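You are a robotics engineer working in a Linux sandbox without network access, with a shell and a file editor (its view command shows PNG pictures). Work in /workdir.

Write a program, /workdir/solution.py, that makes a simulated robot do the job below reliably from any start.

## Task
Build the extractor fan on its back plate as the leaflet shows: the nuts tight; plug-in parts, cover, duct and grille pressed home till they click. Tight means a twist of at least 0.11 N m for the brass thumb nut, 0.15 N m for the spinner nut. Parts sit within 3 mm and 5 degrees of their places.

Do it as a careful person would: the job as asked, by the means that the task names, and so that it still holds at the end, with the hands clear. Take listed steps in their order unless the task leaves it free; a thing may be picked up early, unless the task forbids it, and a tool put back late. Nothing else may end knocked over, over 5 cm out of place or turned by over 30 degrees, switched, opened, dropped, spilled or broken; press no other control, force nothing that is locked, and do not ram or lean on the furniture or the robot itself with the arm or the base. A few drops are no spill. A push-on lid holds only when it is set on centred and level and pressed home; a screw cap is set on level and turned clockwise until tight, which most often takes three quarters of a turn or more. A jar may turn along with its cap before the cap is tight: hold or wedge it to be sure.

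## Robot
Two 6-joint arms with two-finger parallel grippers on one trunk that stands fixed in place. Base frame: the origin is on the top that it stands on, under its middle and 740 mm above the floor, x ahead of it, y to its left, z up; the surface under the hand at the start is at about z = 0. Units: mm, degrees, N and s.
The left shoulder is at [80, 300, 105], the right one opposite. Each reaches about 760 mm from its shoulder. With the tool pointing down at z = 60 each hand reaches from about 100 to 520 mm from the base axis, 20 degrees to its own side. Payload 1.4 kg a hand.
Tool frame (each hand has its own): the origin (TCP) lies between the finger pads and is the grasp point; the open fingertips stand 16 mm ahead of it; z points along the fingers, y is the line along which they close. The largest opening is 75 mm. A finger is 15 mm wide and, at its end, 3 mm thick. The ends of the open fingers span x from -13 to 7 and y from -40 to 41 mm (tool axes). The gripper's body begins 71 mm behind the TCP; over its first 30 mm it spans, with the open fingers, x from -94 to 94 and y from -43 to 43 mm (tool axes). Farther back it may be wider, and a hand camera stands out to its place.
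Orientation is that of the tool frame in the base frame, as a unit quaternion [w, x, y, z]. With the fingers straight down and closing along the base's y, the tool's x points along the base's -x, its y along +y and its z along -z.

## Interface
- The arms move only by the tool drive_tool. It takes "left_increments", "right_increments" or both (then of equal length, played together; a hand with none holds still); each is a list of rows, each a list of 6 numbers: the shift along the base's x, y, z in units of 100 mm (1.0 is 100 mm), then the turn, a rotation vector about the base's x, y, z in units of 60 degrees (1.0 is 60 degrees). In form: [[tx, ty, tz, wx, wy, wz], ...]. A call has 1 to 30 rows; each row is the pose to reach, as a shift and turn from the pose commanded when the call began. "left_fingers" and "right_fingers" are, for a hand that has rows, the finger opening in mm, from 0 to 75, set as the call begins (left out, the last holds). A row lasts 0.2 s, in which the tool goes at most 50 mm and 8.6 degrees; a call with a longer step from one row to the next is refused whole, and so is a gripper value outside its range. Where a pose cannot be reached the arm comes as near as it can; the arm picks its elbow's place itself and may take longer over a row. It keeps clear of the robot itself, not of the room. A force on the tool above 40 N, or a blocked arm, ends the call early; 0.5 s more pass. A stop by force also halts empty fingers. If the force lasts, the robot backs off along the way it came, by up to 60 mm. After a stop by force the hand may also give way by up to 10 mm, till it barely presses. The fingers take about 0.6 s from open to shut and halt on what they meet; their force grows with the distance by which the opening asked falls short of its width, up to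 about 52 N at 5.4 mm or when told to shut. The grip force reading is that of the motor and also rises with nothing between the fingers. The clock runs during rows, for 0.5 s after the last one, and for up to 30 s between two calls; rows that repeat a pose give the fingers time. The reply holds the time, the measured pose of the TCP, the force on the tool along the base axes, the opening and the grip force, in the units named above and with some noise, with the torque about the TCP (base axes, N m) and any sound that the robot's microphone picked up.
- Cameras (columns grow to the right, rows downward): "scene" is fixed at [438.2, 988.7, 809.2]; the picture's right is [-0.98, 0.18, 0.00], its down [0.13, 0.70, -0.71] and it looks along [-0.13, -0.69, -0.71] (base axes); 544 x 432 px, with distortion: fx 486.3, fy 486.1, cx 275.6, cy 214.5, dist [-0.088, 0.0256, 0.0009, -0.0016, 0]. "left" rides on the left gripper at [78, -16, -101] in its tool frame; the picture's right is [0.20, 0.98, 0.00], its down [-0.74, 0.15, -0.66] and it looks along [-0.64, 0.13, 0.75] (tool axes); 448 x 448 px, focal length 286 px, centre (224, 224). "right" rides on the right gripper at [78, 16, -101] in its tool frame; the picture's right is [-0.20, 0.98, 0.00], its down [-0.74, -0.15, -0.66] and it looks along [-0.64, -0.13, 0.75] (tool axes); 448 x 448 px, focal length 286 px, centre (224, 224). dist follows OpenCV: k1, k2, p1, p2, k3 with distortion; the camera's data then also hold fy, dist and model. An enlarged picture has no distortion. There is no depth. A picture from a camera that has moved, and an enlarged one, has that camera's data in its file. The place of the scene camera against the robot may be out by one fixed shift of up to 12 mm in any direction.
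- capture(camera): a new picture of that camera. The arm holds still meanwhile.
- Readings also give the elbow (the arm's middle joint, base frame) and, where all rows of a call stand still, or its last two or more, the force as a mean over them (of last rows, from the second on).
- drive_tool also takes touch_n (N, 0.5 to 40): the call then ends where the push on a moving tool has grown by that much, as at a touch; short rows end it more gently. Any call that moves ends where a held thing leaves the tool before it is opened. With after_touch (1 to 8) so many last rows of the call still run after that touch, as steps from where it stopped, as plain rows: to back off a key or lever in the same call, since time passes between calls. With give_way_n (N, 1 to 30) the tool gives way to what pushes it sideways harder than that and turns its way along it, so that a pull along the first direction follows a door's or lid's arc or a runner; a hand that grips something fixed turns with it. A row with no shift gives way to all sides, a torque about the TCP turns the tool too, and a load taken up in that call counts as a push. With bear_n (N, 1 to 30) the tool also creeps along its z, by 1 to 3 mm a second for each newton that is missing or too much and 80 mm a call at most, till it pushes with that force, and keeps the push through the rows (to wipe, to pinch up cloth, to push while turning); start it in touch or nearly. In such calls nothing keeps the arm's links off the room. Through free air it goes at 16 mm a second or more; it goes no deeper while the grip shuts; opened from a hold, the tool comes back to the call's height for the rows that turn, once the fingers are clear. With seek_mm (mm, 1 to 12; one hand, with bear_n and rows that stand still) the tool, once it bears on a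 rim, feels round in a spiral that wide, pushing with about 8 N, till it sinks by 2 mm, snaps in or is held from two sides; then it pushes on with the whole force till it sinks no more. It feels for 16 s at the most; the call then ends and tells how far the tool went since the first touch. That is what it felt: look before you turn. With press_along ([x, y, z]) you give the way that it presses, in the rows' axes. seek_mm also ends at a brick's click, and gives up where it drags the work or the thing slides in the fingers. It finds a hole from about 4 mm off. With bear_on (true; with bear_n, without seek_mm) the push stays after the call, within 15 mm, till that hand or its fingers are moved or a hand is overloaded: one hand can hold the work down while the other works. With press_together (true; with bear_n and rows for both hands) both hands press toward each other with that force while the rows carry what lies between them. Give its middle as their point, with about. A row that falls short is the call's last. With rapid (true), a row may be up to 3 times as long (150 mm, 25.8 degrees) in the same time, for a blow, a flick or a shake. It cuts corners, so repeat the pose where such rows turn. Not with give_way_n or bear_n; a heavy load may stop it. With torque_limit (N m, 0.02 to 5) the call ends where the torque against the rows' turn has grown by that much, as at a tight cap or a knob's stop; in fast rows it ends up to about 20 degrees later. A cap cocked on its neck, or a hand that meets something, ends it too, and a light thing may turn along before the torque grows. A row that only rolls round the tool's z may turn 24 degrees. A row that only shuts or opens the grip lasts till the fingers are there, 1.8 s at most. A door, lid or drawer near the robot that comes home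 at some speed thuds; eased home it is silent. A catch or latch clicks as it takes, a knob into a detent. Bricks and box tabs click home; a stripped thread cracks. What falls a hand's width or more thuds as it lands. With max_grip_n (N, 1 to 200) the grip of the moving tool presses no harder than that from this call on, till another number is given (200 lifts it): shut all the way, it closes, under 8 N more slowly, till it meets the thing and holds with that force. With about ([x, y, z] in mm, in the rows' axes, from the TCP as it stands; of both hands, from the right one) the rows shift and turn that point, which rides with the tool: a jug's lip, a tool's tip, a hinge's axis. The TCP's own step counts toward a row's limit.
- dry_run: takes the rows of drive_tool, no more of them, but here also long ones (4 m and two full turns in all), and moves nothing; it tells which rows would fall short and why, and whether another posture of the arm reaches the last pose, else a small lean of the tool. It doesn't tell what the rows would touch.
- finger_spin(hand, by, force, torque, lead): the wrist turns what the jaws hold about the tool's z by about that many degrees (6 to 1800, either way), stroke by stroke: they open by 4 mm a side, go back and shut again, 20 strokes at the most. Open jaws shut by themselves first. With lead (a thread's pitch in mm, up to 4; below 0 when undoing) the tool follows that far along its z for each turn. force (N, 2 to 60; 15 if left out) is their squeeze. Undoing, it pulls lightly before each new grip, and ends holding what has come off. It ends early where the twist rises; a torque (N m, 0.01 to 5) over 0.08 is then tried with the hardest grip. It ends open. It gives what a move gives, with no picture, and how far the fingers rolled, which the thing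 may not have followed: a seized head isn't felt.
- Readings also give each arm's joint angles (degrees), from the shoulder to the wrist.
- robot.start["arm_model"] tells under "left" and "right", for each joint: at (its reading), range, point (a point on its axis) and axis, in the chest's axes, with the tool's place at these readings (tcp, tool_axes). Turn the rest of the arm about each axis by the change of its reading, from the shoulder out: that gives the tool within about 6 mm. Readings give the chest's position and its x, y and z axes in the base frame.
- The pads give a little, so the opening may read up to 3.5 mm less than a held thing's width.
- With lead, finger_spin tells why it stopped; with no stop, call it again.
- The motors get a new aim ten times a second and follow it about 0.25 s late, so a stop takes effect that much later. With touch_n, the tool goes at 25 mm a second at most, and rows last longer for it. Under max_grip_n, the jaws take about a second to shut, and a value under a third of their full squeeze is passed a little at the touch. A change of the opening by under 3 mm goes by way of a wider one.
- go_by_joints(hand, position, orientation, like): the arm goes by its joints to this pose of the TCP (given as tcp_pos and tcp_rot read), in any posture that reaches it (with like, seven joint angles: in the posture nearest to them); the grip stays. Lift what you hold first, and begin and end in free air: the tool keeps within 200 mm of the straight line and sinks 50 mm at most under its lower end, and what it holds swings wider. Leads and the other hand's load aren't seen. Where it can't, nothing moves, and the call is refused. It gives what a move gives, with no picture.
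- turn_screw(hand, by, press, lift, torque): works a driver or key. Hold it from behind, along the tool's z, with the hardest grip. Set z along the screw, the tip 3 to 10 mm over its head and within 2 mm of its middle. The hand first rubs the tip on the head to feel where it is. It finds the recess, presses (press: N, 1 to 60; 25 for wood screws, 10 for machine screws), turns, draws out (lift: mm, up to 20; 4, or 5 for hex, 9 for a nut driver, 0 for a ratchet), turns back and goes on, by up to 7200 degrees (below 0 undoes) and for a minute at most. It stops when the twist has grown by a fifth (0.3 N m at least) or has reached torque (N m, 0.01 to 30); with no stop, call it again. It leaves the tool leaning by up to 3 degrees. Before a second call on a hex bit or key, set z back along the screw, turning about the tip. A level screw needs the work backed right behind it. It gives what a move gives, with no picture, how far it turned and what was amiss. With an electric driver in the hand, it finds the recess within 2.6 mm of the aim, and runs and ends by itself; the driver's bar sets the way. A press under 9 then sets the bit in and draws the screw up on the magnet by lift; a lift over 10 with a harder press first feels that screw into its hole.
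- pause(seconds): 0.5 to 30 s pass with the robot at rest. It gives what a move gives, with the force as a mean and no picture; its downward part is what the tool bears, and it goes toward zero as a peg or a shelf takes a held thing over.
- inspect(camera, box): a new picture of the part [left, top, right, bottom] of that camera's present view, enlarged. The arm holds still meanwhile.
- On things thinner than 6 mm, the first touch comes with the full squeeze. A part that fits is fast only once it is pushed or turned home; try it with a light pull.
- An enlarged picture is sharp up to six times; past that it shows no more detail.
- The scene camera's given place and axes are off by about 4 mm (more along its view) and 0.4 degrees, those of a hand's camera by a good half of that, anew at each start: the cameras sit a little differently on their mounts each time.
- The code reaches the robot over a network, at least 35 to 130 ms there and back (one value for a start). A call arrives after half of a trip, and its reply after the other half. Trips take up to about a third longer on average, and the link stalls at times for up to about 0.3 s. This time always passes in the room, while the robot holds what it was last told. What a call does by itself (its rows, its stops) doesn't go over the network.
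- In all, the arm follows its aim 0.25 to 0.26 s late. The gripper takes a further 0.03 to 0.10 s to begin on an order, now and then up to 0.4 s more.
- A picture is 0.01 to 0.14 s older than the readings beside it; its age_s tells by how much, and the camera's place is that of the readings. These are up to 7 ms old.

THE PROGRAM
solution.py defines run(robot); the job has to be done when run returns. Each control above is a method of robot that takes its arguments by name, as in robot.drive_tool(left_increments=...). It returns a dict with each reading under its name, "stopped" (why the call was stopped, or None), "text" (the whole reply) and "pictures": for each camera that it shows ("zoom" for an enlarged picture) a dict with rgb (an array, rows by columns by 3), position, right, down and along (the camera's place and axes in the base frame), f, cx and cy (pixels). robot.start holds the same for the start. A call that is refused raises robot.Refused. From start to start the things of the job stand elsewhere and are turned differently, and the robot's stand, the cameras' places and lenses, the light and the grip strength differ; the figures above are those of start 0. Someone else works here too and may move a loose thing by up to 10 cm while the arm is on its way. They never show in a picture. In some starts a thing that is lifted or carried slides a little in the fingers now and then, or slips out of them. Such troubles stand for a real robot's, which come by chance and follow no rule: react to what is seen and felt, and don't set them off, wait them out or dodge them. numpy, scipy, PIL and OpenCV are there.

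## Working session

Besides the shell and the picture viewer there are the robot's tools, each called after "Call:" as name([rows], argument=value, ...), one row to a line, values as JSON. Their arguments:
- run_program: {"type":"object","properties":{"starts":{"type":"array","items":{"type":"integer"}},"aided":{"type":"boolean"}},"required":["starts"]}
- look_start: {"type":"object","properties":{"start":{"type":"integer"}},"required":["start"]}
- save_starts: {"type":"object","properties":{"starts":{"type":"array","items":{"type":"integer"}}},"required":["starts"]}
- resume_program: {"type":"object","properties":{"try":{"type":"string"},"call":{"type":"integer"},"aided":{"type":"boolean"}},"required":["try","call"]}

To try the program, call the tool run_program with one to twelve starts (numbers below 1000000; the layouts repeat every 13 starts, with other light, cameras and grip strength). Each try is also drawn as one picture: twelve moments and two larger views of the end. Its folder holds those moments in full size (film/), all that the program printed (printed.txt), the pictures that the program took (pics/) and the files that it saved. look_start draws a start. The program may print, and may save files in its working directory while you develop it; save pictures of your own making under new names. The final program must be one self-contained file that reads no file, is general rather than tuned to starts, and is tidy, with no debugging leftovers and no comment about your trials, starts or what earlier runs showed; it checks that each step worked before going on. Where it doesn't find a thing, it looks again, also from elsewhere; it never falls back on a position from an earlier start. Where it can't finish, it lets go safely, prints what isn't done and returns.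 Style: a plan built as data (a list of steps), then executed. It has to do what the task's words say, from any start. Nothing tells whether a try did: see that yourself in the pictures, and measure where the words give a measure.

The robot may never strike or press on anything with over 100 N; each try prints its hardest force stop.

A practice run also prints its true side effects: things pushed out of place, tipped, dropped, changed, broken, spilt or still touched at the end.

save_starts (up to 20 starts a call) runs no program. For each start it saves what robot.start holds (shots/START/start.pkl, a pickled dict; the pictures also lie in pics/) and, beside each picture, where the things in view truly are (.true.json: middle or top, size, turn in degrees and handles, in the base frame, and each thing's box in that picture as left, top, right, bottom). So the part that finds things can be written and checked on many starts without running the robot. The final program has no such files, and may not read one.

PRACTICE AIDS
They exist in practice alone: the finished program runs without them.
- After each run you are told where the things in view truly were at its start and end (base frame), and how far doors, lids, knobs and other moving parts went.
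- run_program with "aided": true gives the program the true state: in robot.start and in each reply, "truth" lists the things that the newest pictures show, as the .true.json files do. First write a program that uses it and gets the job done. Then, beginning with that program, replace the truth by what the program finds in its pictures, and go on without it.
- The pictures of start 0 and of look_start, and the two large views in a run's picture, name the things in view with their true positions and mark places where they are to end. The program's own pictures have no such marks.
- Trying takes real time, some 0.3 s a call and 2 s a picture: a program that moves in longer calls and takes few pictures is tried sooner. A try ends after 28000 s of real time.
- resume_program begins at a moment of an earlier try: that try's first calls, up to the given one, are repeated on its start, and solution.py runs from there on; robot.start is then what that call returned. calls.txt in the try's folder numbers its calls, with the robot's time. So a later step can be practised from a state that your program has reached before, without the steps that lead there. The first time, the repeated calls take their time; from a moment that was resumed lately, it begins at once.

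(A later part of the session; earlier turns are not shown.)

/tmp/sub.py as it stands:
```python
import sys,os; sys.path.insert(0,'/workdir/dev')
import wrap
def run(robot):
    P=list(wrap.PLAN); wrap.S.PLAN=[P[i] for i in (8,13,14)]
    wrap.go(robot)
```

```bash
cd /workdir; cat src/a_geometry.py; sed -n 1,94p src/e_arm.py; cat dev/sub.py; cat dev/mock.py | cut -c1-200
```

```text
"""Builds the extractor fan on its back plate, in the order of the leaflet.

Everything is found with the hand cameras, by fitting solid models to the edges in their pictures.
The back plate serves as the gauge that shows where the hands truly are.
Lengths are in mm, joint angles in degrees; a pose is a 4 x 4 matrix.
"""
from collections import deque
from contextlib import suppress
from dataclasses import dataclass, replace
from functools import cached_property, lru_cache
from heapq import heappop, heappush
from itertools import islice, product

import cv2
import numpy as np
from scipy.spatial import ConvexHull
from scipy.spatial.transform import Rotation

# ---------------------------------------------------------------------------------------------- geometry

X, Y, Z = np.eye(3)
DOWN = np.diag([-1.0, 1.0, -1.0])


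def norm(v):
    return np.linalg.norm(v, axis=-1)


def unit(v):
    return v / np.maximum(norm(v), 1e-12)[..., None]


def turn(degrees):
    """The rotation matrix of a rotation vector given in degrees."""
    return cv2.Rodrigues(np.radians(np.asarray(degrees, float)))[0]


def turn_of(R):
    """The rotation vector, in degrees, of a rotation matrix or a pose."""
    return np.degrees(Rotation.from_matrix(R[..., :3, :3]).as_rotvec())


def pose(p=(0, 0, 0), R=None):
    T = np.eye(4)
    T[:3, 3] = p
    if R is not None:
        T[:3, :3] = R
    return T


def standing(x, y, yaw=0.0, z=0.0):
    return pose((x, y, z), turn(Z * yaw))


def inverse(T):
    return pose(-T[:3, 3] @ T[:3, :3], T[:3, :3].T)


def carry(T, points):
    return np.asarray(points, float) @ T[:3, :3].T + T[:3, 3]


def twist(step):
    """The pose of a shift and a rotation vector."""
    return pose(step[:3], turn(step[3:]))


def twist_of(T):
    return np.r_[T[:3, 3], turn_of(T)]


def shifted(T, by):
    return pose(T[:3, 3] + by, T[:3, :3])


def gap(A, B):
    """The shift and the turn, in base axes, that lead from pose A to pose B."""
    return np.r_[B[:3, 3] - A[:3, 3], turn_of(B[:3, :3] @ A[:3, :3].T)]


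def between(A, B, share):
    step = gap(A, B) * share
    return pose(A[:3, 3] + step[:3], turn(step[3:]) @ A[:3, :3])


def yaw_of(T):
    return np.degrees(np.arctan2(T[1, 0] - T[0, 1], T[0, 0] + T[1, 1]))


def tilt_of(T):
    return np.degrees(np.arccos(np.clip(T[2, 2], -1, 1)))


def wrap(angle, period=360.0):
    return (angle + period / 2) % period - period / 2


def heading(degrees):
    a = np.radians(degrees)
    return np.stack([np.cos(a), np.sin(a), np.zeros_like(a)], -1)


def adjust(misses, state, rounds=4):
    """The state at which the misses, given in standard deviations, are least; large ones count for less."""
    for round_number in range(rounds):
        miss = misses(state)
        J = np.stack([(misses(state + 1e-3 * d) - miss) / 1e-3 for d in np.eye(len(state))], 1)
        step, trust = np.zeros(len(state)), np.ones(len(miss))
        for _ in range(6 if round_number else 1):
            step = -np.linalg.solve(J.T @ (J * trust[:, None]) + 1e-6 * np.eye(len(state)), J.T @ (trust * miss))
            trust = 1 / (1 + ((miss + J @ step) / 4) ** 2)
        state = state + step
    return state


# ---------------------------------------------------------------------------------------------- arms

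LIMITS = np.array([[-148, 173], [-88, 118], [20, 175], [-88, 88], [2, 178], [-118, 118]], float)
UPPER_ARM, FOREARM, FOREARM_ANGLE, WRIST_DROP = 264.0, np.hypot(245, 60), np.degrees(np.arctan2(245, 60)), 74.0
WRIST_TO_TCP = np.array([44.0, 0.0, 166.26])
PARKED = np.array([-10.0, -12, 105, 80, 90, 0])
WIDE_F, WIDE_SIZE = 286.0, 448
MOUNTS = {"left": twist([78.18, -16.14, -99.42, -34.37, -27.98, 74.69]),
          "right": twist([78.18, 16.12, -99.92, -29.53, -36.18, 96.82])}

# Friction leaves each joint this far short of its aim. A pulse, a one-row jerk of the aim, moves it by
# PULSE_GAIN times what the pulse has beyond PULSE_START (backward, forward).
FRICTION = np.array([0.45, 1.1, 0.75, 0.7, 0.65, 0.5])
STIFFNESS = np.array([80, 80, 80, 10, 10, 10]) * 1000 * np.radians(1)  # N mm for a degree of lag
PULSE_START = np.array([[0.65, 0.65], [2.2, 2.0], [1.55, 1.07], [1.1, 1.1], [1.0, 1.0], [0.9, 0.9]])
PULSE_GAIN = np.array([0.3, 0.55, 0.55, 0.36, 0.38, 0.38])

# What readings leave out: the joints' offsets, the sag of joints 2 to 5 under weight, the shift and lean of the
# arm's foot, and a twist of the camera's mount.
FLAW_MEAN = np.r_[0, 0, 0, 0, 0, 0, 0.45, 1.0, 2.4, 4.5, 0, 0, 0, 0, -0.7, 0, 0, 0, 0, 0, 0]
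FLAW_SPREAD = np.r_[0.4, 0.5, 0.7, 3, 1, 2, 0.15, 0.4, 1.2, 2, 15, 5, 3, 0.8, 0.8, 2, 2, 2, 0.15, 0.15, 0.15]


def upright(degrees):
    """The direction in the arm's plane, as (outward, upward), that leans by so much from the vertical."""
    a = np.radians(degrees)
    return np.array([np.sin(a), np.cos(a)])


def room_of(q):
    """How far each joint is from its limits; a nearly straight elbow has little reach to give."""
    return np.minimum((q - LIMITS[:, 0]) / (1, 1, 5, 1, 1, 1), LIMITS[:, 1] - q)


def legal(q):
    return np.clip(q, LIMITS[:, 0] + 0.3, LIMITS[:, 1] - 0.3)


class Chain:
    """The geometry of one arm with its flaws: where the hand truly is at given readings of the joints."""

    def __init__(self, name, flaws=0 * FLAW_MEAN):
        self.name, self.flaws = name, flaws
        self.side = 1 if name == "left" else -1
        self.foot = twist(np.r_[flaws[10:15], 0] + (60, 300 * self.side, 0, 0, 0, 0))
        self.base = self.foot[:3, 3]
        self.mount = MOUNTS[name] @ twist(flaws[15:])

    def bones(self, q):
        """Shoulder, elbow, wrist joint and wrist middle in the arm's plane, and the hand's turn against that plane."""
        pitch = q[1] + q[2] + q[3] - 180
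        points = np.cumsum([(20, 105), UPPER_ARM * upright(q[1]), FOREARM * upright(q[1] + q[2] - 90 + FOREARM_ANGLE),
                            -WRIST_DROP * upright(pitch)], 0)
        return points, turn(Y * pitch) @ turn(X * self.side * (q[4] - 90)) @ turn(Z * self.side * q[5]) @ DOWN

    def slack(self, q):
        """By how much the joints truly stand beyond their readings."""
        points, R = self.bones(q)
        shoulder, elbow, joint, middle = points[:, 0]
        hand = middle + 60 * R[0, 2]
        loads = [0, elbow + 1.3 * joint + 0.9 * hand - 3.2 * shoulder, 1.3 * joint + 0.9 * hand - 2.2 * elbow,
                 0.9 * hand + 0.4 * middle - 1.3 * joint, -54 * self.side * R[1, 2], 0]
        return self.flaws[:6] + np.r_[0, self.flaws[6:10], 0] * loads / 1000

    def skeleton(self, q):
        """The true points of the joints, and the true pose of the tool."""
        q = q + self.slack(q)
        points, R = self.bones(q)
        swing = self.foot[:3, :3] @ turn(-Z * self.side * q[0])
        points = self.base + points @ swing[:, ::2].T
        return points, pose(points[-1] + swing @ R @ WRIST_TO_TCP, swing @ R)

    def tool(self, q):
        return self.skeleton(q)[1]

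    def camera(self, q):
        return self.tool(q) @ self.mount

    def jacobian(self, q, point=np.zeros(3)):
        """The shift and turn of a point of the tool for one degree of each joint."""
        here = self.tool(q) @ pose(point)
        return np.stack([gap(here, self.tool(q + 0.01 * d) @ pose(point)) * 100 for d in np.eye(6)], 1)

    def solve(self, T, margin=2.0):
        """The joint readings that bring the tool to T, or None if they would come within margin of a limit."""
        T = inverse(self.foot) @ T
        middle = T[:3, 3] - T[:3, :3] @ WRIST_TO_TCP
        azimuth = np.degrees(np.arctan2(middle[1], middle[0]))
        M = turn(-Z * azimuth) @ T[:3, :3] @ DOWN
        pitch, lean, roll = np.degrees([np.arctan2(M[0, 2], M[2, 2]), -np.arcsin(np.clip(M[1, 2], -1, 1)),
                                        np.arctan2(M[1, 0], M[1, 1])])
        span = np.array([norm(middle[:2]) - 20, middle[2] - 105]) + WRIST_DROP * upright(pitch)
def sub(f,a,b,cnt=1):
    f='/workdir/src/'+[x for x in __import__('os').listdir('/workdir/src') if x.startswith(f)][0]
    s=open(f).read(); assert a in s,(f,a); open(f,'w').write(s.replace(a,b) if cnt==0 else s.replace(a,b,cnt))
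def cut(f,a,b,new=''):
    """Replaces from the start of a up to (not including) b; b=None: to the end."""
    f='/workdir/src/'+[x for x in __import__('os').listdir('/workdir/src') if x.startswith(f)][0]
    s=open(f).read(); i=s.index(a); j=len(s) if b is None else s.index(b,i+1); open(f,'w').write(s[:i]+new+s[j:]); return s[i:j]
"""Offline stand-in for the robot: kinematics, dead bands, ray-cast pictures. Catches crashes only."""
import sys,json,runpy,os,time; sys.path.insert(0,'/workdir/dev')
import lib,numpy as np,cv2; S=lib.load()
from scipy.spatial.transform import Rotation
NAMES={'motor grommet':'grommet','fan motor':'motor','impeller':'impeller','brass thumb nut':'thumb nut','spinner nut':'spinner nut','motor capacitor':'capacitor','timer module':'timer','damp sensor':
def truth_bodies(truth):
    out=[]
    for t in truth:
        T=S.standing(*t['centre'][:2],t['yaw'])
        if 'leaflet' in t['name']: out.append(S.Body(S.LEAFLET,T))
        elif t['name'] in NAMES: out.append(S.Body(S.MODELS[NAMES[t['name']]],T@S.pose((0,-11*(t['name']=='fan motor'),0))))
    return out
class Robot:
    class Refused(Exception): pass
    def __init__(s,n,plate=(376,212,-92)):
        rng=np.random.default_rng(n); s.truth=json.load(open(f'/workdir/shots/{n%13}/pics/000_scene.true.json'))['things']
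        s.bodies=truth_bodies(s.truth)+[S.Body(S.PLATE,S.standing(*plate)),S.Body(S.MAST,np.eye(4))]+[S.Body(S.ARM_FOOT,S.pose((60,y,0))) for y in(300,-300)]
        s.ch={h:S.Chain(h,S.FLAW_MEAN+rng.normal(size=21)*S.FLAW_SPREAD*.6) for h in('left','right')}; s.id={h:S.Chain(h) for h in s.ch}
        s.q={h:np.array([.6,24.7,76.4,79.1,89.2,.7]) for h in s.ch}; s.cmd={h:s.id[h].tool(s.q[h]) for h in s.ch}; s.w={h:75. for h in s.ch}; s.t=0; s.calls=0
        s.held={h:None for h in s.ch}; s.text=''; s.stop=None; s.plate=S.standing(*plate); s.clicked=set(); s.mz=0.05; s.rng=rng
        s.start=s.reply(); s.start["truth"]=s.truth
    def fingers(s,h,w):
        T=s.ch[h].tool(s.q[h]); tip=S.carry(T,(0,0,12))
        if w==0 and not s.held[h]:
            for b in s.bodies:
                k=[k for k in S.KINDS.values() if k.model is b.model]
                if k and min(S.norm(S.carry(b.T,x.at)-tip) for x in k[0].holds)<11: s.held[h]=(b,S.inverse(T)@b.T,k[0]); s.w[h]=k[0].holds[0].width
        if w>0 and s.held[h]:
            b,_,k=s.held[h]; s.held[h]=None; rel=S.inverse(s.plate)@b.T
            st=[x for x in S.PLAN if x.kind is k and S.norm(rel[:2,3]-x.at[:2])<5]
            b.T=s.plate@S.standing(*st[0].at[:2],S.yaw_of(rel),st[0].at[2]) if st else S.standing(*b.T[:2,3],S.yaw_of(b.T))
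        if not s.held[h]: s.w[h]=w
    def dry_run(s,**k): return dict(text='every row is in reach')
    def reply(s):
        s.calls+=1; r=dict(stopped=s.stop,clock=s.t,text=s.text,truth=s.truth); s.text=''; s.stop=None
        for h in s.ch:
            r.update({h+'_tcp_pos':s.id[h].tool(s.q[h])[:3,3].round(1).tolist(),h+'_joint angles':np.insert(s.q[h],2,0).round(1).tolist(),h+'_grip_width':s.w[h],h+'_grasp_force':0.,h+'_wrist_force':[0
        return r
    def step(s,h,T):
        q=s.id[h].solve(T,-.01); assert q is not None,'row out of reach'
        e=q-s.q[h]; s.q[h]=s.q[h]+np.sign(e)*np.maximum(abs(e)-S.FRICTION,0); s.t+=.2
        if s.held[h]:
            b,G,k=s.held[h]; b.T=s.ch[h].tool(s.q[h])@G; rel=S.inverse(s.plate)@b.T
            for x in S.PLAN:
                if x.kind is k and x.finish.endswith('pressed') and S.norm(rel[:2,3]-x.at[:2])<2 and rel[2,3]<x.at[2]+1 and k.name not in s.clicked: s.clicked.add(k.name); s.text='heard: snap'
    def drive_tool(s,**k):
        for h in s.ch:
            rows=k.get(h+'_increments')
            if rows is None: continue
            assert 1<=len(rows)<=30; last=s.cmd[h]
            if h+'_fingers' in k: s.fingers(h,k[h+'_fingers'])
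            s.mz=s.mz+.08 if k.get('max_grip_n')==200 else .05
            for r in rows:
                T=S.pose(s.cmd[h][:3,3]+np.array(r[:3])*100,S.turn(np.array(r[3:])*60)@s.cmd[h][:3,:3]); g=S.gap(last,T); last=T
                if max(S.norm(g[:3])/50,S.norm(g[3:])/8.6)>(3 if k.get('rapid') else 1): raise s.Refused(f'step too long {g}')
                s.step(h,T)
            s.cmd[h]=last
        s.t+=.6; return s.reply()
    def go_by_joints(s,hand,position,orientation,like=None):
        s.cmd[hand]=S.pose(position,Rotation.from_quat(np.roll(orientation,-1)).as_matrix()); s.step(hand,s.cmd[hand]); return s.reply()
    def pause(s,seconds): s.t+=seconds; return s.reply()
    def render(s,h,f,c):
        cam=s.ch[h].camera(s.q[h]); u,v=np.meshgrid(np.arange(448)+.5,np.arange(448)+.5); rays=S.unit(np.stack([(u-c[0])/f,(v-c[1])/f,1+0*u],-1).reshape(-1,3))@cam[:3,:3].T
        _,t,_=S.cast(s.bodies+[S.Body(S.hand_model(round(s.w[h])),s.ch[h].tool(s.q[h]))],cam[:3,3],rays); rd=s.id[h].camera(s.q[h])
        return dict(rgb=cv2.GaussianBlur((np.exp(t)-8).reshape(448,448,3),(0,0),.6).clip(0,255).astype(np.uint8),f=f,cx=c[0],cy=c[1],position=rd[:3,3],right=rd[:3,0],down=rd[:3,1],along=rd[:3,2])
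    def capture(s,camera): return dict(pictures={camera:s.render(camera,285.5,(224,224))})
    def inspect(s,camera,box):
        k=448/max(box[2]-box[0],box[3]-box[1]); return dict(pictures=dict(zoom=s.render(camera,285.5*k,((224-box[0])*k,(224-box[1])*k))))
if __name__=='__main__':
    def _p(a,step): a.robot.q[a.name]=a.robot.q[a.name]+step; a.drive([a.q+step])
    S.Arm.pulse=_p; S.STIFFNESS*=100
    d='/tmp/mock'+sys.argv[1]; os.system('rm -rf '+d); os.makedirs(d); os.chdir(d); r=Robot(int(sys.argv[1]),json.load(open('/workdir/dev/plates.json'))[str(int(sys.argv[1])%13)]); t=time.time()
    runpy.run_path('/workdir/solution.py')['run'](r); print('mock done: sim',r.t,'calls',r.calls,'real',time.time()-t)
```

```bash
cd /workdir; grep -v "    look\|stroke\|sight\|push" runs/044_start41/log.txt | grep -B6 -A2 "TROUBLE" | cut -c1-230 | head -70
```

```text
  501       reply left w 45.4 [124.1 196.2  33.5] F [0.2, -1.0, 0.0] | None | ['stops so far: 1, the hardest at 40 N']
  503       reply left w 40.7 [124.1 196.3  33.5] F [0.6, 0.0, 0.1] | None | ['stops so far: 1, the hardest at 40 N']
  505       reply left w 40.7 [123.2 195.7  65.4] F [-1.0, 1.2, -7.8] | None | ['stops so far: 1, the hardest at 40 N']
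  505    held w 40.7 m 0.70 off [ -4.8   0.8  -0.2  -0.7 -11.4  -3. ] d022
  511       reply left w 40.3 [393.8 133.6  82.5] F [-0.7, -0.9, -2.5] | None | ['stops so far: 1, the hardest at 40 N']
  511    WATCH m 0.14 best 0.41 moved [-1.   0.1 -2.2 -0.9 -7.8  1.2] d023
  511 TROUBLE Trouble('the left arm cannot reach') ['install', 'insert', 'slide']
  511 PRINT Trying again: the left arm cannot reach.
  511   put_down left motor
--
 1364       reply left w 33.8 [79.9 11.  59.7] F [-0.5, -0.2, 0.2] | None | ['stops so far: 1, the hardest at 40 N']
 1365       reply left w 33.8 [76.4 11.3 59.9] F [0.1, 0.9, -0.8] | None | ['stops so far: 1, the hardest at 40 N']
 1366       reply left w 33.8 [76.5 11.4 59.9] F [-0.4, 1.0, 0.0] | None | ["left hand out of reach, approached as far as the arm can: row 1 (row 1: the arm would meet the robot's body; short by 12.0 mm and 0.0 degrees)", 'stops s
 1367       reply left w 33.8 [76.5 11.4 59.9] F [-0.3, 0.9, -0.8] | None | ["left hand out of reach, approached as far as the arm can: row 1 (row 1: the arm would meet the robot's body; short by 15.0 mm and 0.0 degrees)", 'stops 
 1368       reply left w 33.8 [76.5 11.3 59.9] F [0.7, 1.6, -0.5] | None | ["left hand out of reach, approached as far as the arm can: row 1 (row 1: the arm would meet the robot's body; short by 15.0 mm and 0.0 degrees)", 'stops s
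 1368     trim 4 pulses, off [ 0.4 -5.6 29.2 -0.2  0.7  0.5]
 1368 TROUBLE Trouble('the fingers do not get to the capacitor') ['install', 'fetch', 'pick']
 1368 PRINT Trying again: the fingers do not get to the capacitor.
 1370       reply left w 33.8 [76.4 13.1 82.4] F [-0.1, 0.5, -0.8] | None | ['stops so far: 1, the hardest at 40 N']
--
 1828       reply left w 35.3 [390.2 134.8 105.1] F [0.3, 0.1, -0.1] | None | ['stops so far: 1, the hardest at 40 N']
 1830       reply left w 35.3 [381.3 134.1 136.1] F [-1.6, -0.1, -1.3] | None | ['stops so far: 1, the hardest at 40 N']
 1830    fitted? spinner nut m 0.82 140 off [-0.9  0.3 -1.5  0.1  0.2 -0.6] sd [0.3 0.1 0.4 0.5 0.5 2.9]
 1830 PRINT Fitted: spinner nut
 1830 STEP 13 duct
 1837       reply left w 35.3 [255.9 328.1 169.9] F [0.6, -1.1, 0.7] | None | ['stops so far: 1, the hardest at 40 N']
 1837 TROUBLE Trouble('no hand can grip the duct') ['install', 'fetch', 'bring_near', 'bring_near']
 1837 PRINT Trying again: no hand can grip the duct.
 1837 STEP 13 duct
 1837 TROUBLE Trouble('no hand can grip the duct') ['install', 'fetch', 'bring_near', 'bring_near']
 1837 PRINT Trying again: no hand can grip the duct.
 1837 STEP 13 duct
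 1837 TROUBLE Trouble('no hand can grip the duct') ['install', 'fetch', 'bring_near', 'bring_near']
 1837 PRINT Trying again: no hand can grip the duct.
 1837 STEP 13 duct
 1837 TROUBLE Trouble('no hand can grip the duct') ['install', 'fetch', 'bring_near', 'bring_near']
 1837 PRINT Trying again: no hand can grip the duct.
 1837 STEP 13 duct
 1837 TROUBLE Trouble('no hand can grip the duct') ['install', 'fetch', 'bring_near', 'bring_near']
 1837 PRINT Trying again: no hand can grip the duct.
 1837 SKIPPED duct
--
 1952       reply left w 3.1 [387.7 132.8 140.3] F [4.0, -1.5, 6.0] | None | ['stops so far: 1, the hardest at 40 N']
 1954       reply left w 3.1 [378.3 138.6 157.5] F [0.3, -0.1, -0.7] | None | ['stops so far: 1, the hardest at 40 N']
 1954    press_on [  0.3   2.1 143.4] catches 0
 1956       reply left w 43.0 [378.1 138.2 157.5] F [2.0, -0.9, 1.0] | None | ['stops so far: 1, the hardest at 40 N']
 1959       reply left w 43.0 [384.8 135.  133.5] F [0.2, -0.5, 0.4] | None | ['stops so far: 1, the hardest at 40 N']
 1961       reply left w 32.4 [384.9 135.3 133.6] F [1.5, -1.5, 1.5] | None | ['stops so far: 1, the hardest at 40 N']
 1961 TROUBLE Trouble('the grille does not click home') ['install', 'latch']
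 1961 PRINT Trying again: the grille does not click home.
 1963       reply left w 32.4 [384.2 136.6 157. ] F [-2.6, 1.5, -2.6] | None | ['stops so far: 1, the hardest at 40 N']
--
 2048       reply left w 3.1 [388.6 133.3 140. ] F [-1.9, 0.7, 3.6] | None | ['stops so far: 1, the hardest at 40 N']
 2050       reply left w 3.1 [379.6 138.  156.6] F [0.4, 0.3, -1.3] | None | ['stops so far: 1, the hardest at 40 N']
 2050    press_on [ -0.5   1.7 143.4] catches 0
 2052       reply left w 42.9 [379.7 138.2 156.6] F [-1.4, 1.1, -0.9] | None | ['stops so far: 1, the hardest at 40 N']
 2054       reply left w 42.9 [385.5 136.  134.5] F [0.0, -0.5, -0.8] | None | ['stops so far: 1, the hardest at 40 N']
 2056       reply left w 32.3 [385.4 135.9 134.5] F [-0.2, -1.0, 0.1] | None | ['stops so far: 1, the hardest at 40 N']
 2056 TROUBLE Trouble('the grille does not click home') ['install', 'latch']
 2056 PRINT Trying again: the grille does not click home.
 2058       reply left w 32.3 [383.6 136.2 158.3] F [-0.5, 0.3, -1.1] | None | ['stops so far: 1, the hardest at 40 N']
--
 2141       reply left w 3.1 [388.4 134.  140.3] F [-1.7, 1.3, 2.0] | None | ['stops so far: 1, the hardest at 40 N']
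 2143       reply left w 3.1 [378.4 139.2 156.4] F [-0.7, -0.3, -0.8] | None | ['stops so far: 1, the hardest at 40 N']
 2143    press_on [  0.    3.  143.4] catches 0
 2145       reply left w 43.2 [378.4 139.1 156.3] F [-0.7, -0.7, -1.4] | None | ['stops so far: 1, the hardest at 40 N']
 2147       reply left w 43.2 [386.7 134.4 137.5] F [-0.6, -0.4, -0.5] | None | ['stops so far: 1, the hardest at 40 N']
 2149       reply left w 0.0 [386.7 133.2 145.1] F [-1.0, 0.3, 0.8] | None | ['stops so far: 1, the hardest at 40 N']
 2149 TROUBLE Trouble('the grille does not click home') ['install', 'latch']
 2149 PRINT Trying again: the grille does not click home.
```

```bash
cd /workdir; grep -v "    look\|stroke" runs/044_start41/log.txt | grep -v "None | \['stops so far: 1, the hardest at 40 N'\]" | sed -n '/STEP 3/,/STEP 4/p' | cut -c1-260 | head -24; grep -v "    look\|stroke" runs/044_start41/log.txt | grep -v "None | \['stops so far: 1, the hardest at 40 N'\]" | sed -n '/STEP 9/,/STEP 10/p' | cut -c1-200 | head -20; python dev/d.py 044_start41 21 22 23 -w
```

```text
  486 STEP 3 motor
  486   pick left motor [125. 195.] tilt 0 skew 0
  493    loose motor m 0.59 515 moved [-0.5  1.2 -0.4  0.1 -0.4  0.1] d021
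  493     notice pic 62 + damp sensor(503,332|0.35) -
  498     trim 1 pulses, off [ 1.1 -2.1  2.6 -1.2 -0.9  0.2]
  505    held w 40.7 m 0.70 off [ -4.8   0.8  -0.2  -0.7 -11.4  -3. ] d022
  511    WATCH m 0.14 best 0.41 moved [-1.   0.1 -2.2 -0.9 -7.8  1.2] d023
  511    sight m 0.89 958 jump [-3.5  0.8 -0.4] held 0.41 rel [-1.9 -6.9 30.8] lean [2.2 8.6] yaw -1.4 d024
  511 TROUBLE Trouble('the left arm cannot reach') ['install', 'insert', 'slide']
  511 PRINT Trying again: the left arm cannot reach.
  511   put_down left motor
  517    WATCH m 0.18 best 0.73 moved [ -6.8  -0.5   0.2   2.7 -12.7  -4.1] d025
  523     trim 1 pulses, off [ 1.4  1.5  5.6  0.2 -0.9  0.1]
  531    put at [280. 281.]
  531 STEP 3 motor
  531   pick left motor [280. 281.] tilt 0 skew 0
  535    loose motor m 0.66 669 moved [ 2.4 -0.3 -0.7  0.2 -0.3  0.2] d026
  545     trim 5 pulses, off [ 0.8 -0.1  2.4 -0.1 -0.7  0.1]
  552    held w 40.9 m 0.68 off [-0.3  0.5 -1.6 -0.2 -0.3 -0.2] d027
  556    sight m 0.94 1041 jump [-2.4  0.7 -0.8] held 0.70 rel [ 0.3 -0.8 32. ] lean [0.4 0. ] yaw -0.5 d028
  559    sight m 0.93 932 jump [ 0.5 -0.1  0.1] held 0.65 rel [ 0.7  1.2 19.4] lean [ 0.  -0.2] yaw -0.2 d029
  568     trim 8 pulses, off [ 0.8 -0.5  3.5 -0.3 -0.2  0. ]
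  568    sight m 0.93 937 jump [0.6 0.1 0.1] held 0.66 rel [-0.5  0.  18.4] lean [0.2 0.1] yaw -0.1 d030
  570     trim 1 pulses, off [ 0.5 -0.1  3.  -0.1 -0.2  0. ]
 1353 STEP 9 capacitor
 1353   pick left capacitor [77. 17.] tilt 8 skew 0
 1361    loose capacitor m 0.96 127 moved [-1.4  1.6 -0.9  0.3  0.1  1.1] d064
 1363       reply left w 33.8 [79.8 10.5 60.3] F [1.4, -4.8, 2.0] | None | ["left hand out of reach, approached as far as the arm can: row 1 (row 1: the arm would meet the robot's body; short by 4.0 m
 1366       reply left w 33.8 [76.5 11.4 59.9] F [-0.4, 1.0, 0.0] | None | ["left hand out of reach, approached as far as the arm can: row 1 (row 1: the arm would meet the robot's body; short by 12.0 
 1367       reply left w 33.8 [76.5 11.4 59.9] F [-0.3, 0.9, -0.8] | None | ["left hand out of reach, approached as far as the arm can: row 1 (row 1: the arm would meet the robot's body; short by 15.0
 1368       reply left w 33.8 [76.5 11.3 59.9] F [0.7, 1.6, -0.5] | None | ["left hand out of reach, approached as far as the arm can: row 1 (row 1: the arm would meet the robot's body; short by 15.0 
 1368     trim 4 pulses, off [ 0.4 -5.6 29.2 -0.2  0.7  0.5]
 1368 TROUBLE Trouble('the fingers do not get to the capacitor') ['install', 'fetch', 'pick']
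 1368 PRINT Trying again: the fingers do not get to the capacitor.
 1370 STEP 9 capacitor
 1370   pick left capacitor [75. 18.] tilt 15 skew 0
 1381    loose capacitor m 0.87 122 moved [ 0.2 -2.1  0.3  0.   0.   0.2] d065
 1389     trim 5 pulses, off [ 0.2 -0.6  2.4 -0.2  0.3 -0.6]
 1396    held w 16.4 m 0.93 off [ 1.2  0.1 -2.1  0.7 -0.3 -1. ] d066
 1407    sight m 0.89 366 jump [-1.3  1.6 -1. ] held 0.81 rel [ 1.6  1.  16.2] lean [-0.3 -0.1] yaw 0.6 d067
 1409    sight m 0.90 377 jump [-0.1  0.  -0.1] held 0.81 rel [ 1.5  0.6 11.4] lean [-0.3 -0.1] yaw 0.6 d068
 1416     trim 6 pulses, off [ 0.3 -0.5  3.5 -0.5 -0.4 -0.1] droop [0. 0. 0. 0. 0. 0.]
 1416    sight m 0.92 373 jump [ 0.3 -0.1  0. ] held 0.84 rel [0.2 0.4 9.8] lean [ 0.1 -0.6] yaw 0.4 d069
 1423     trim 6 pulses, off [ 0.2 -0.3  2.8 -0.7 -0.2  0.2] droop [0. 0. 0. 0. 0. 0.]
```

View /tmp/d.png

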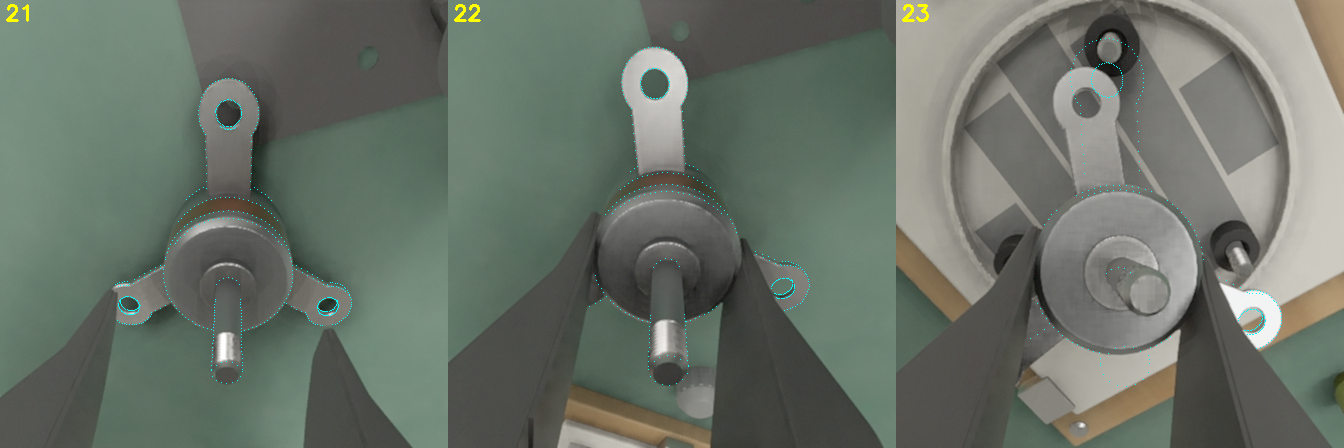

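```bash
cd /workdir; grep -m1 -B8 "stops so far" runs/044_start41/log.txt | cut -c1-330; grep -l "stops so far" runs/04[034]*/log.txt; for f in $(grep -l "stops so far" runs/04[034]*/log.txt); do echo $f; grep -B3 "stopped in row.*force\|blocked" $f | grep -v "None | .'stops so" | cut -c1-250 | head -8; done
```

```text
  375    fitted? grommet m 0.91 112 off [ 0.2 -0.5 -0.2  0.  -0.1 -0.1] sd [0.2 0.1 0.5 0.5 0.5 3. ]
  375 PRINT Fitted: grommet
  378 STEP 2 grommet
  386   pick left grommet [683. 342.] tilt -38 skew 0
  390    loose grommet m 0.99 65 moved [ 3.3 -3.3 -1.8  0.   0.   0.2] d013
  390     look left pic 46 [538. 301.  73.]
  390     notice pic 46 + - damp sensor(629,349|0.00)
  404     trim 9 pulses, off [ 2.5  0.   9.8 -0.2 -0.6 -0.3] droop [0.  0.  0.7 0.4 0.  0. ]
  405       reply left w 32.1 [679.9 336.8  15.7] F [1.6, 0.0, 1.2] | stopped in row 2 (left hand): the force on the tool passed its limit at 40 N (the readings are from after the stop); the commanded pose is now the measured one | ['stops so far: 1, the hardest at 40 N', 'stopped in row 2 (left hand): the force on the tool pass
runs/044_start38/log.txt
runs/044_start41/log.txt
runs/044_start38/log.txt
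 1078     look left pic 107 [381. 502. 248.]
 1083     look right pic 108 [-11. 111. 261.]
 1090     look right pic 109 [-10. -90. 266.]
 1098       reply right w 10.1 [ 491.3 -289.   168.6] F [4.6, 0.1, 3.0] | stopped in row 27 (right hand): the arm was blocked (forearm on something outside); the commanded pose is now the measured one | ['the right forearm leant on something, up to 1
 1099 TROUBLE Trouble('the right arm was stopped: stopped in row 27 (right hand): the arm was blocked (forearm on something outside); the commanded pose is now the measured one') ['install', 'fetch', 'find', 'search', 'look_around', 'travel', 'check_
 1099 PRINT Trying again: the right arm was stopped: stopped in row 27 (right hand): the arm was blocked (forearm on something outside); the commanded pose is now the measured one.
runs/044_start41/log.txt
  390     look left pic 46 [538. 301.  73.]
  390     notice pic 46 + - damp sensor(629,349|0.00)
  404     trim 9 pulses, off [ 2.5  0.   9.8 -0.2 -0.6 -0.3] droop [0.  0.  0.7 0.4 0.  0. ]
  405       reply left w 32.1 [679.9 336.8  15.7] F [1.6, 0.0, 1.2] | stopped in row 2 (left hand): the force on the tool passed its limit at 40 N (the readings are from after the stop); the commanded pose is now the measured one | ['stops so far: 1,
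```

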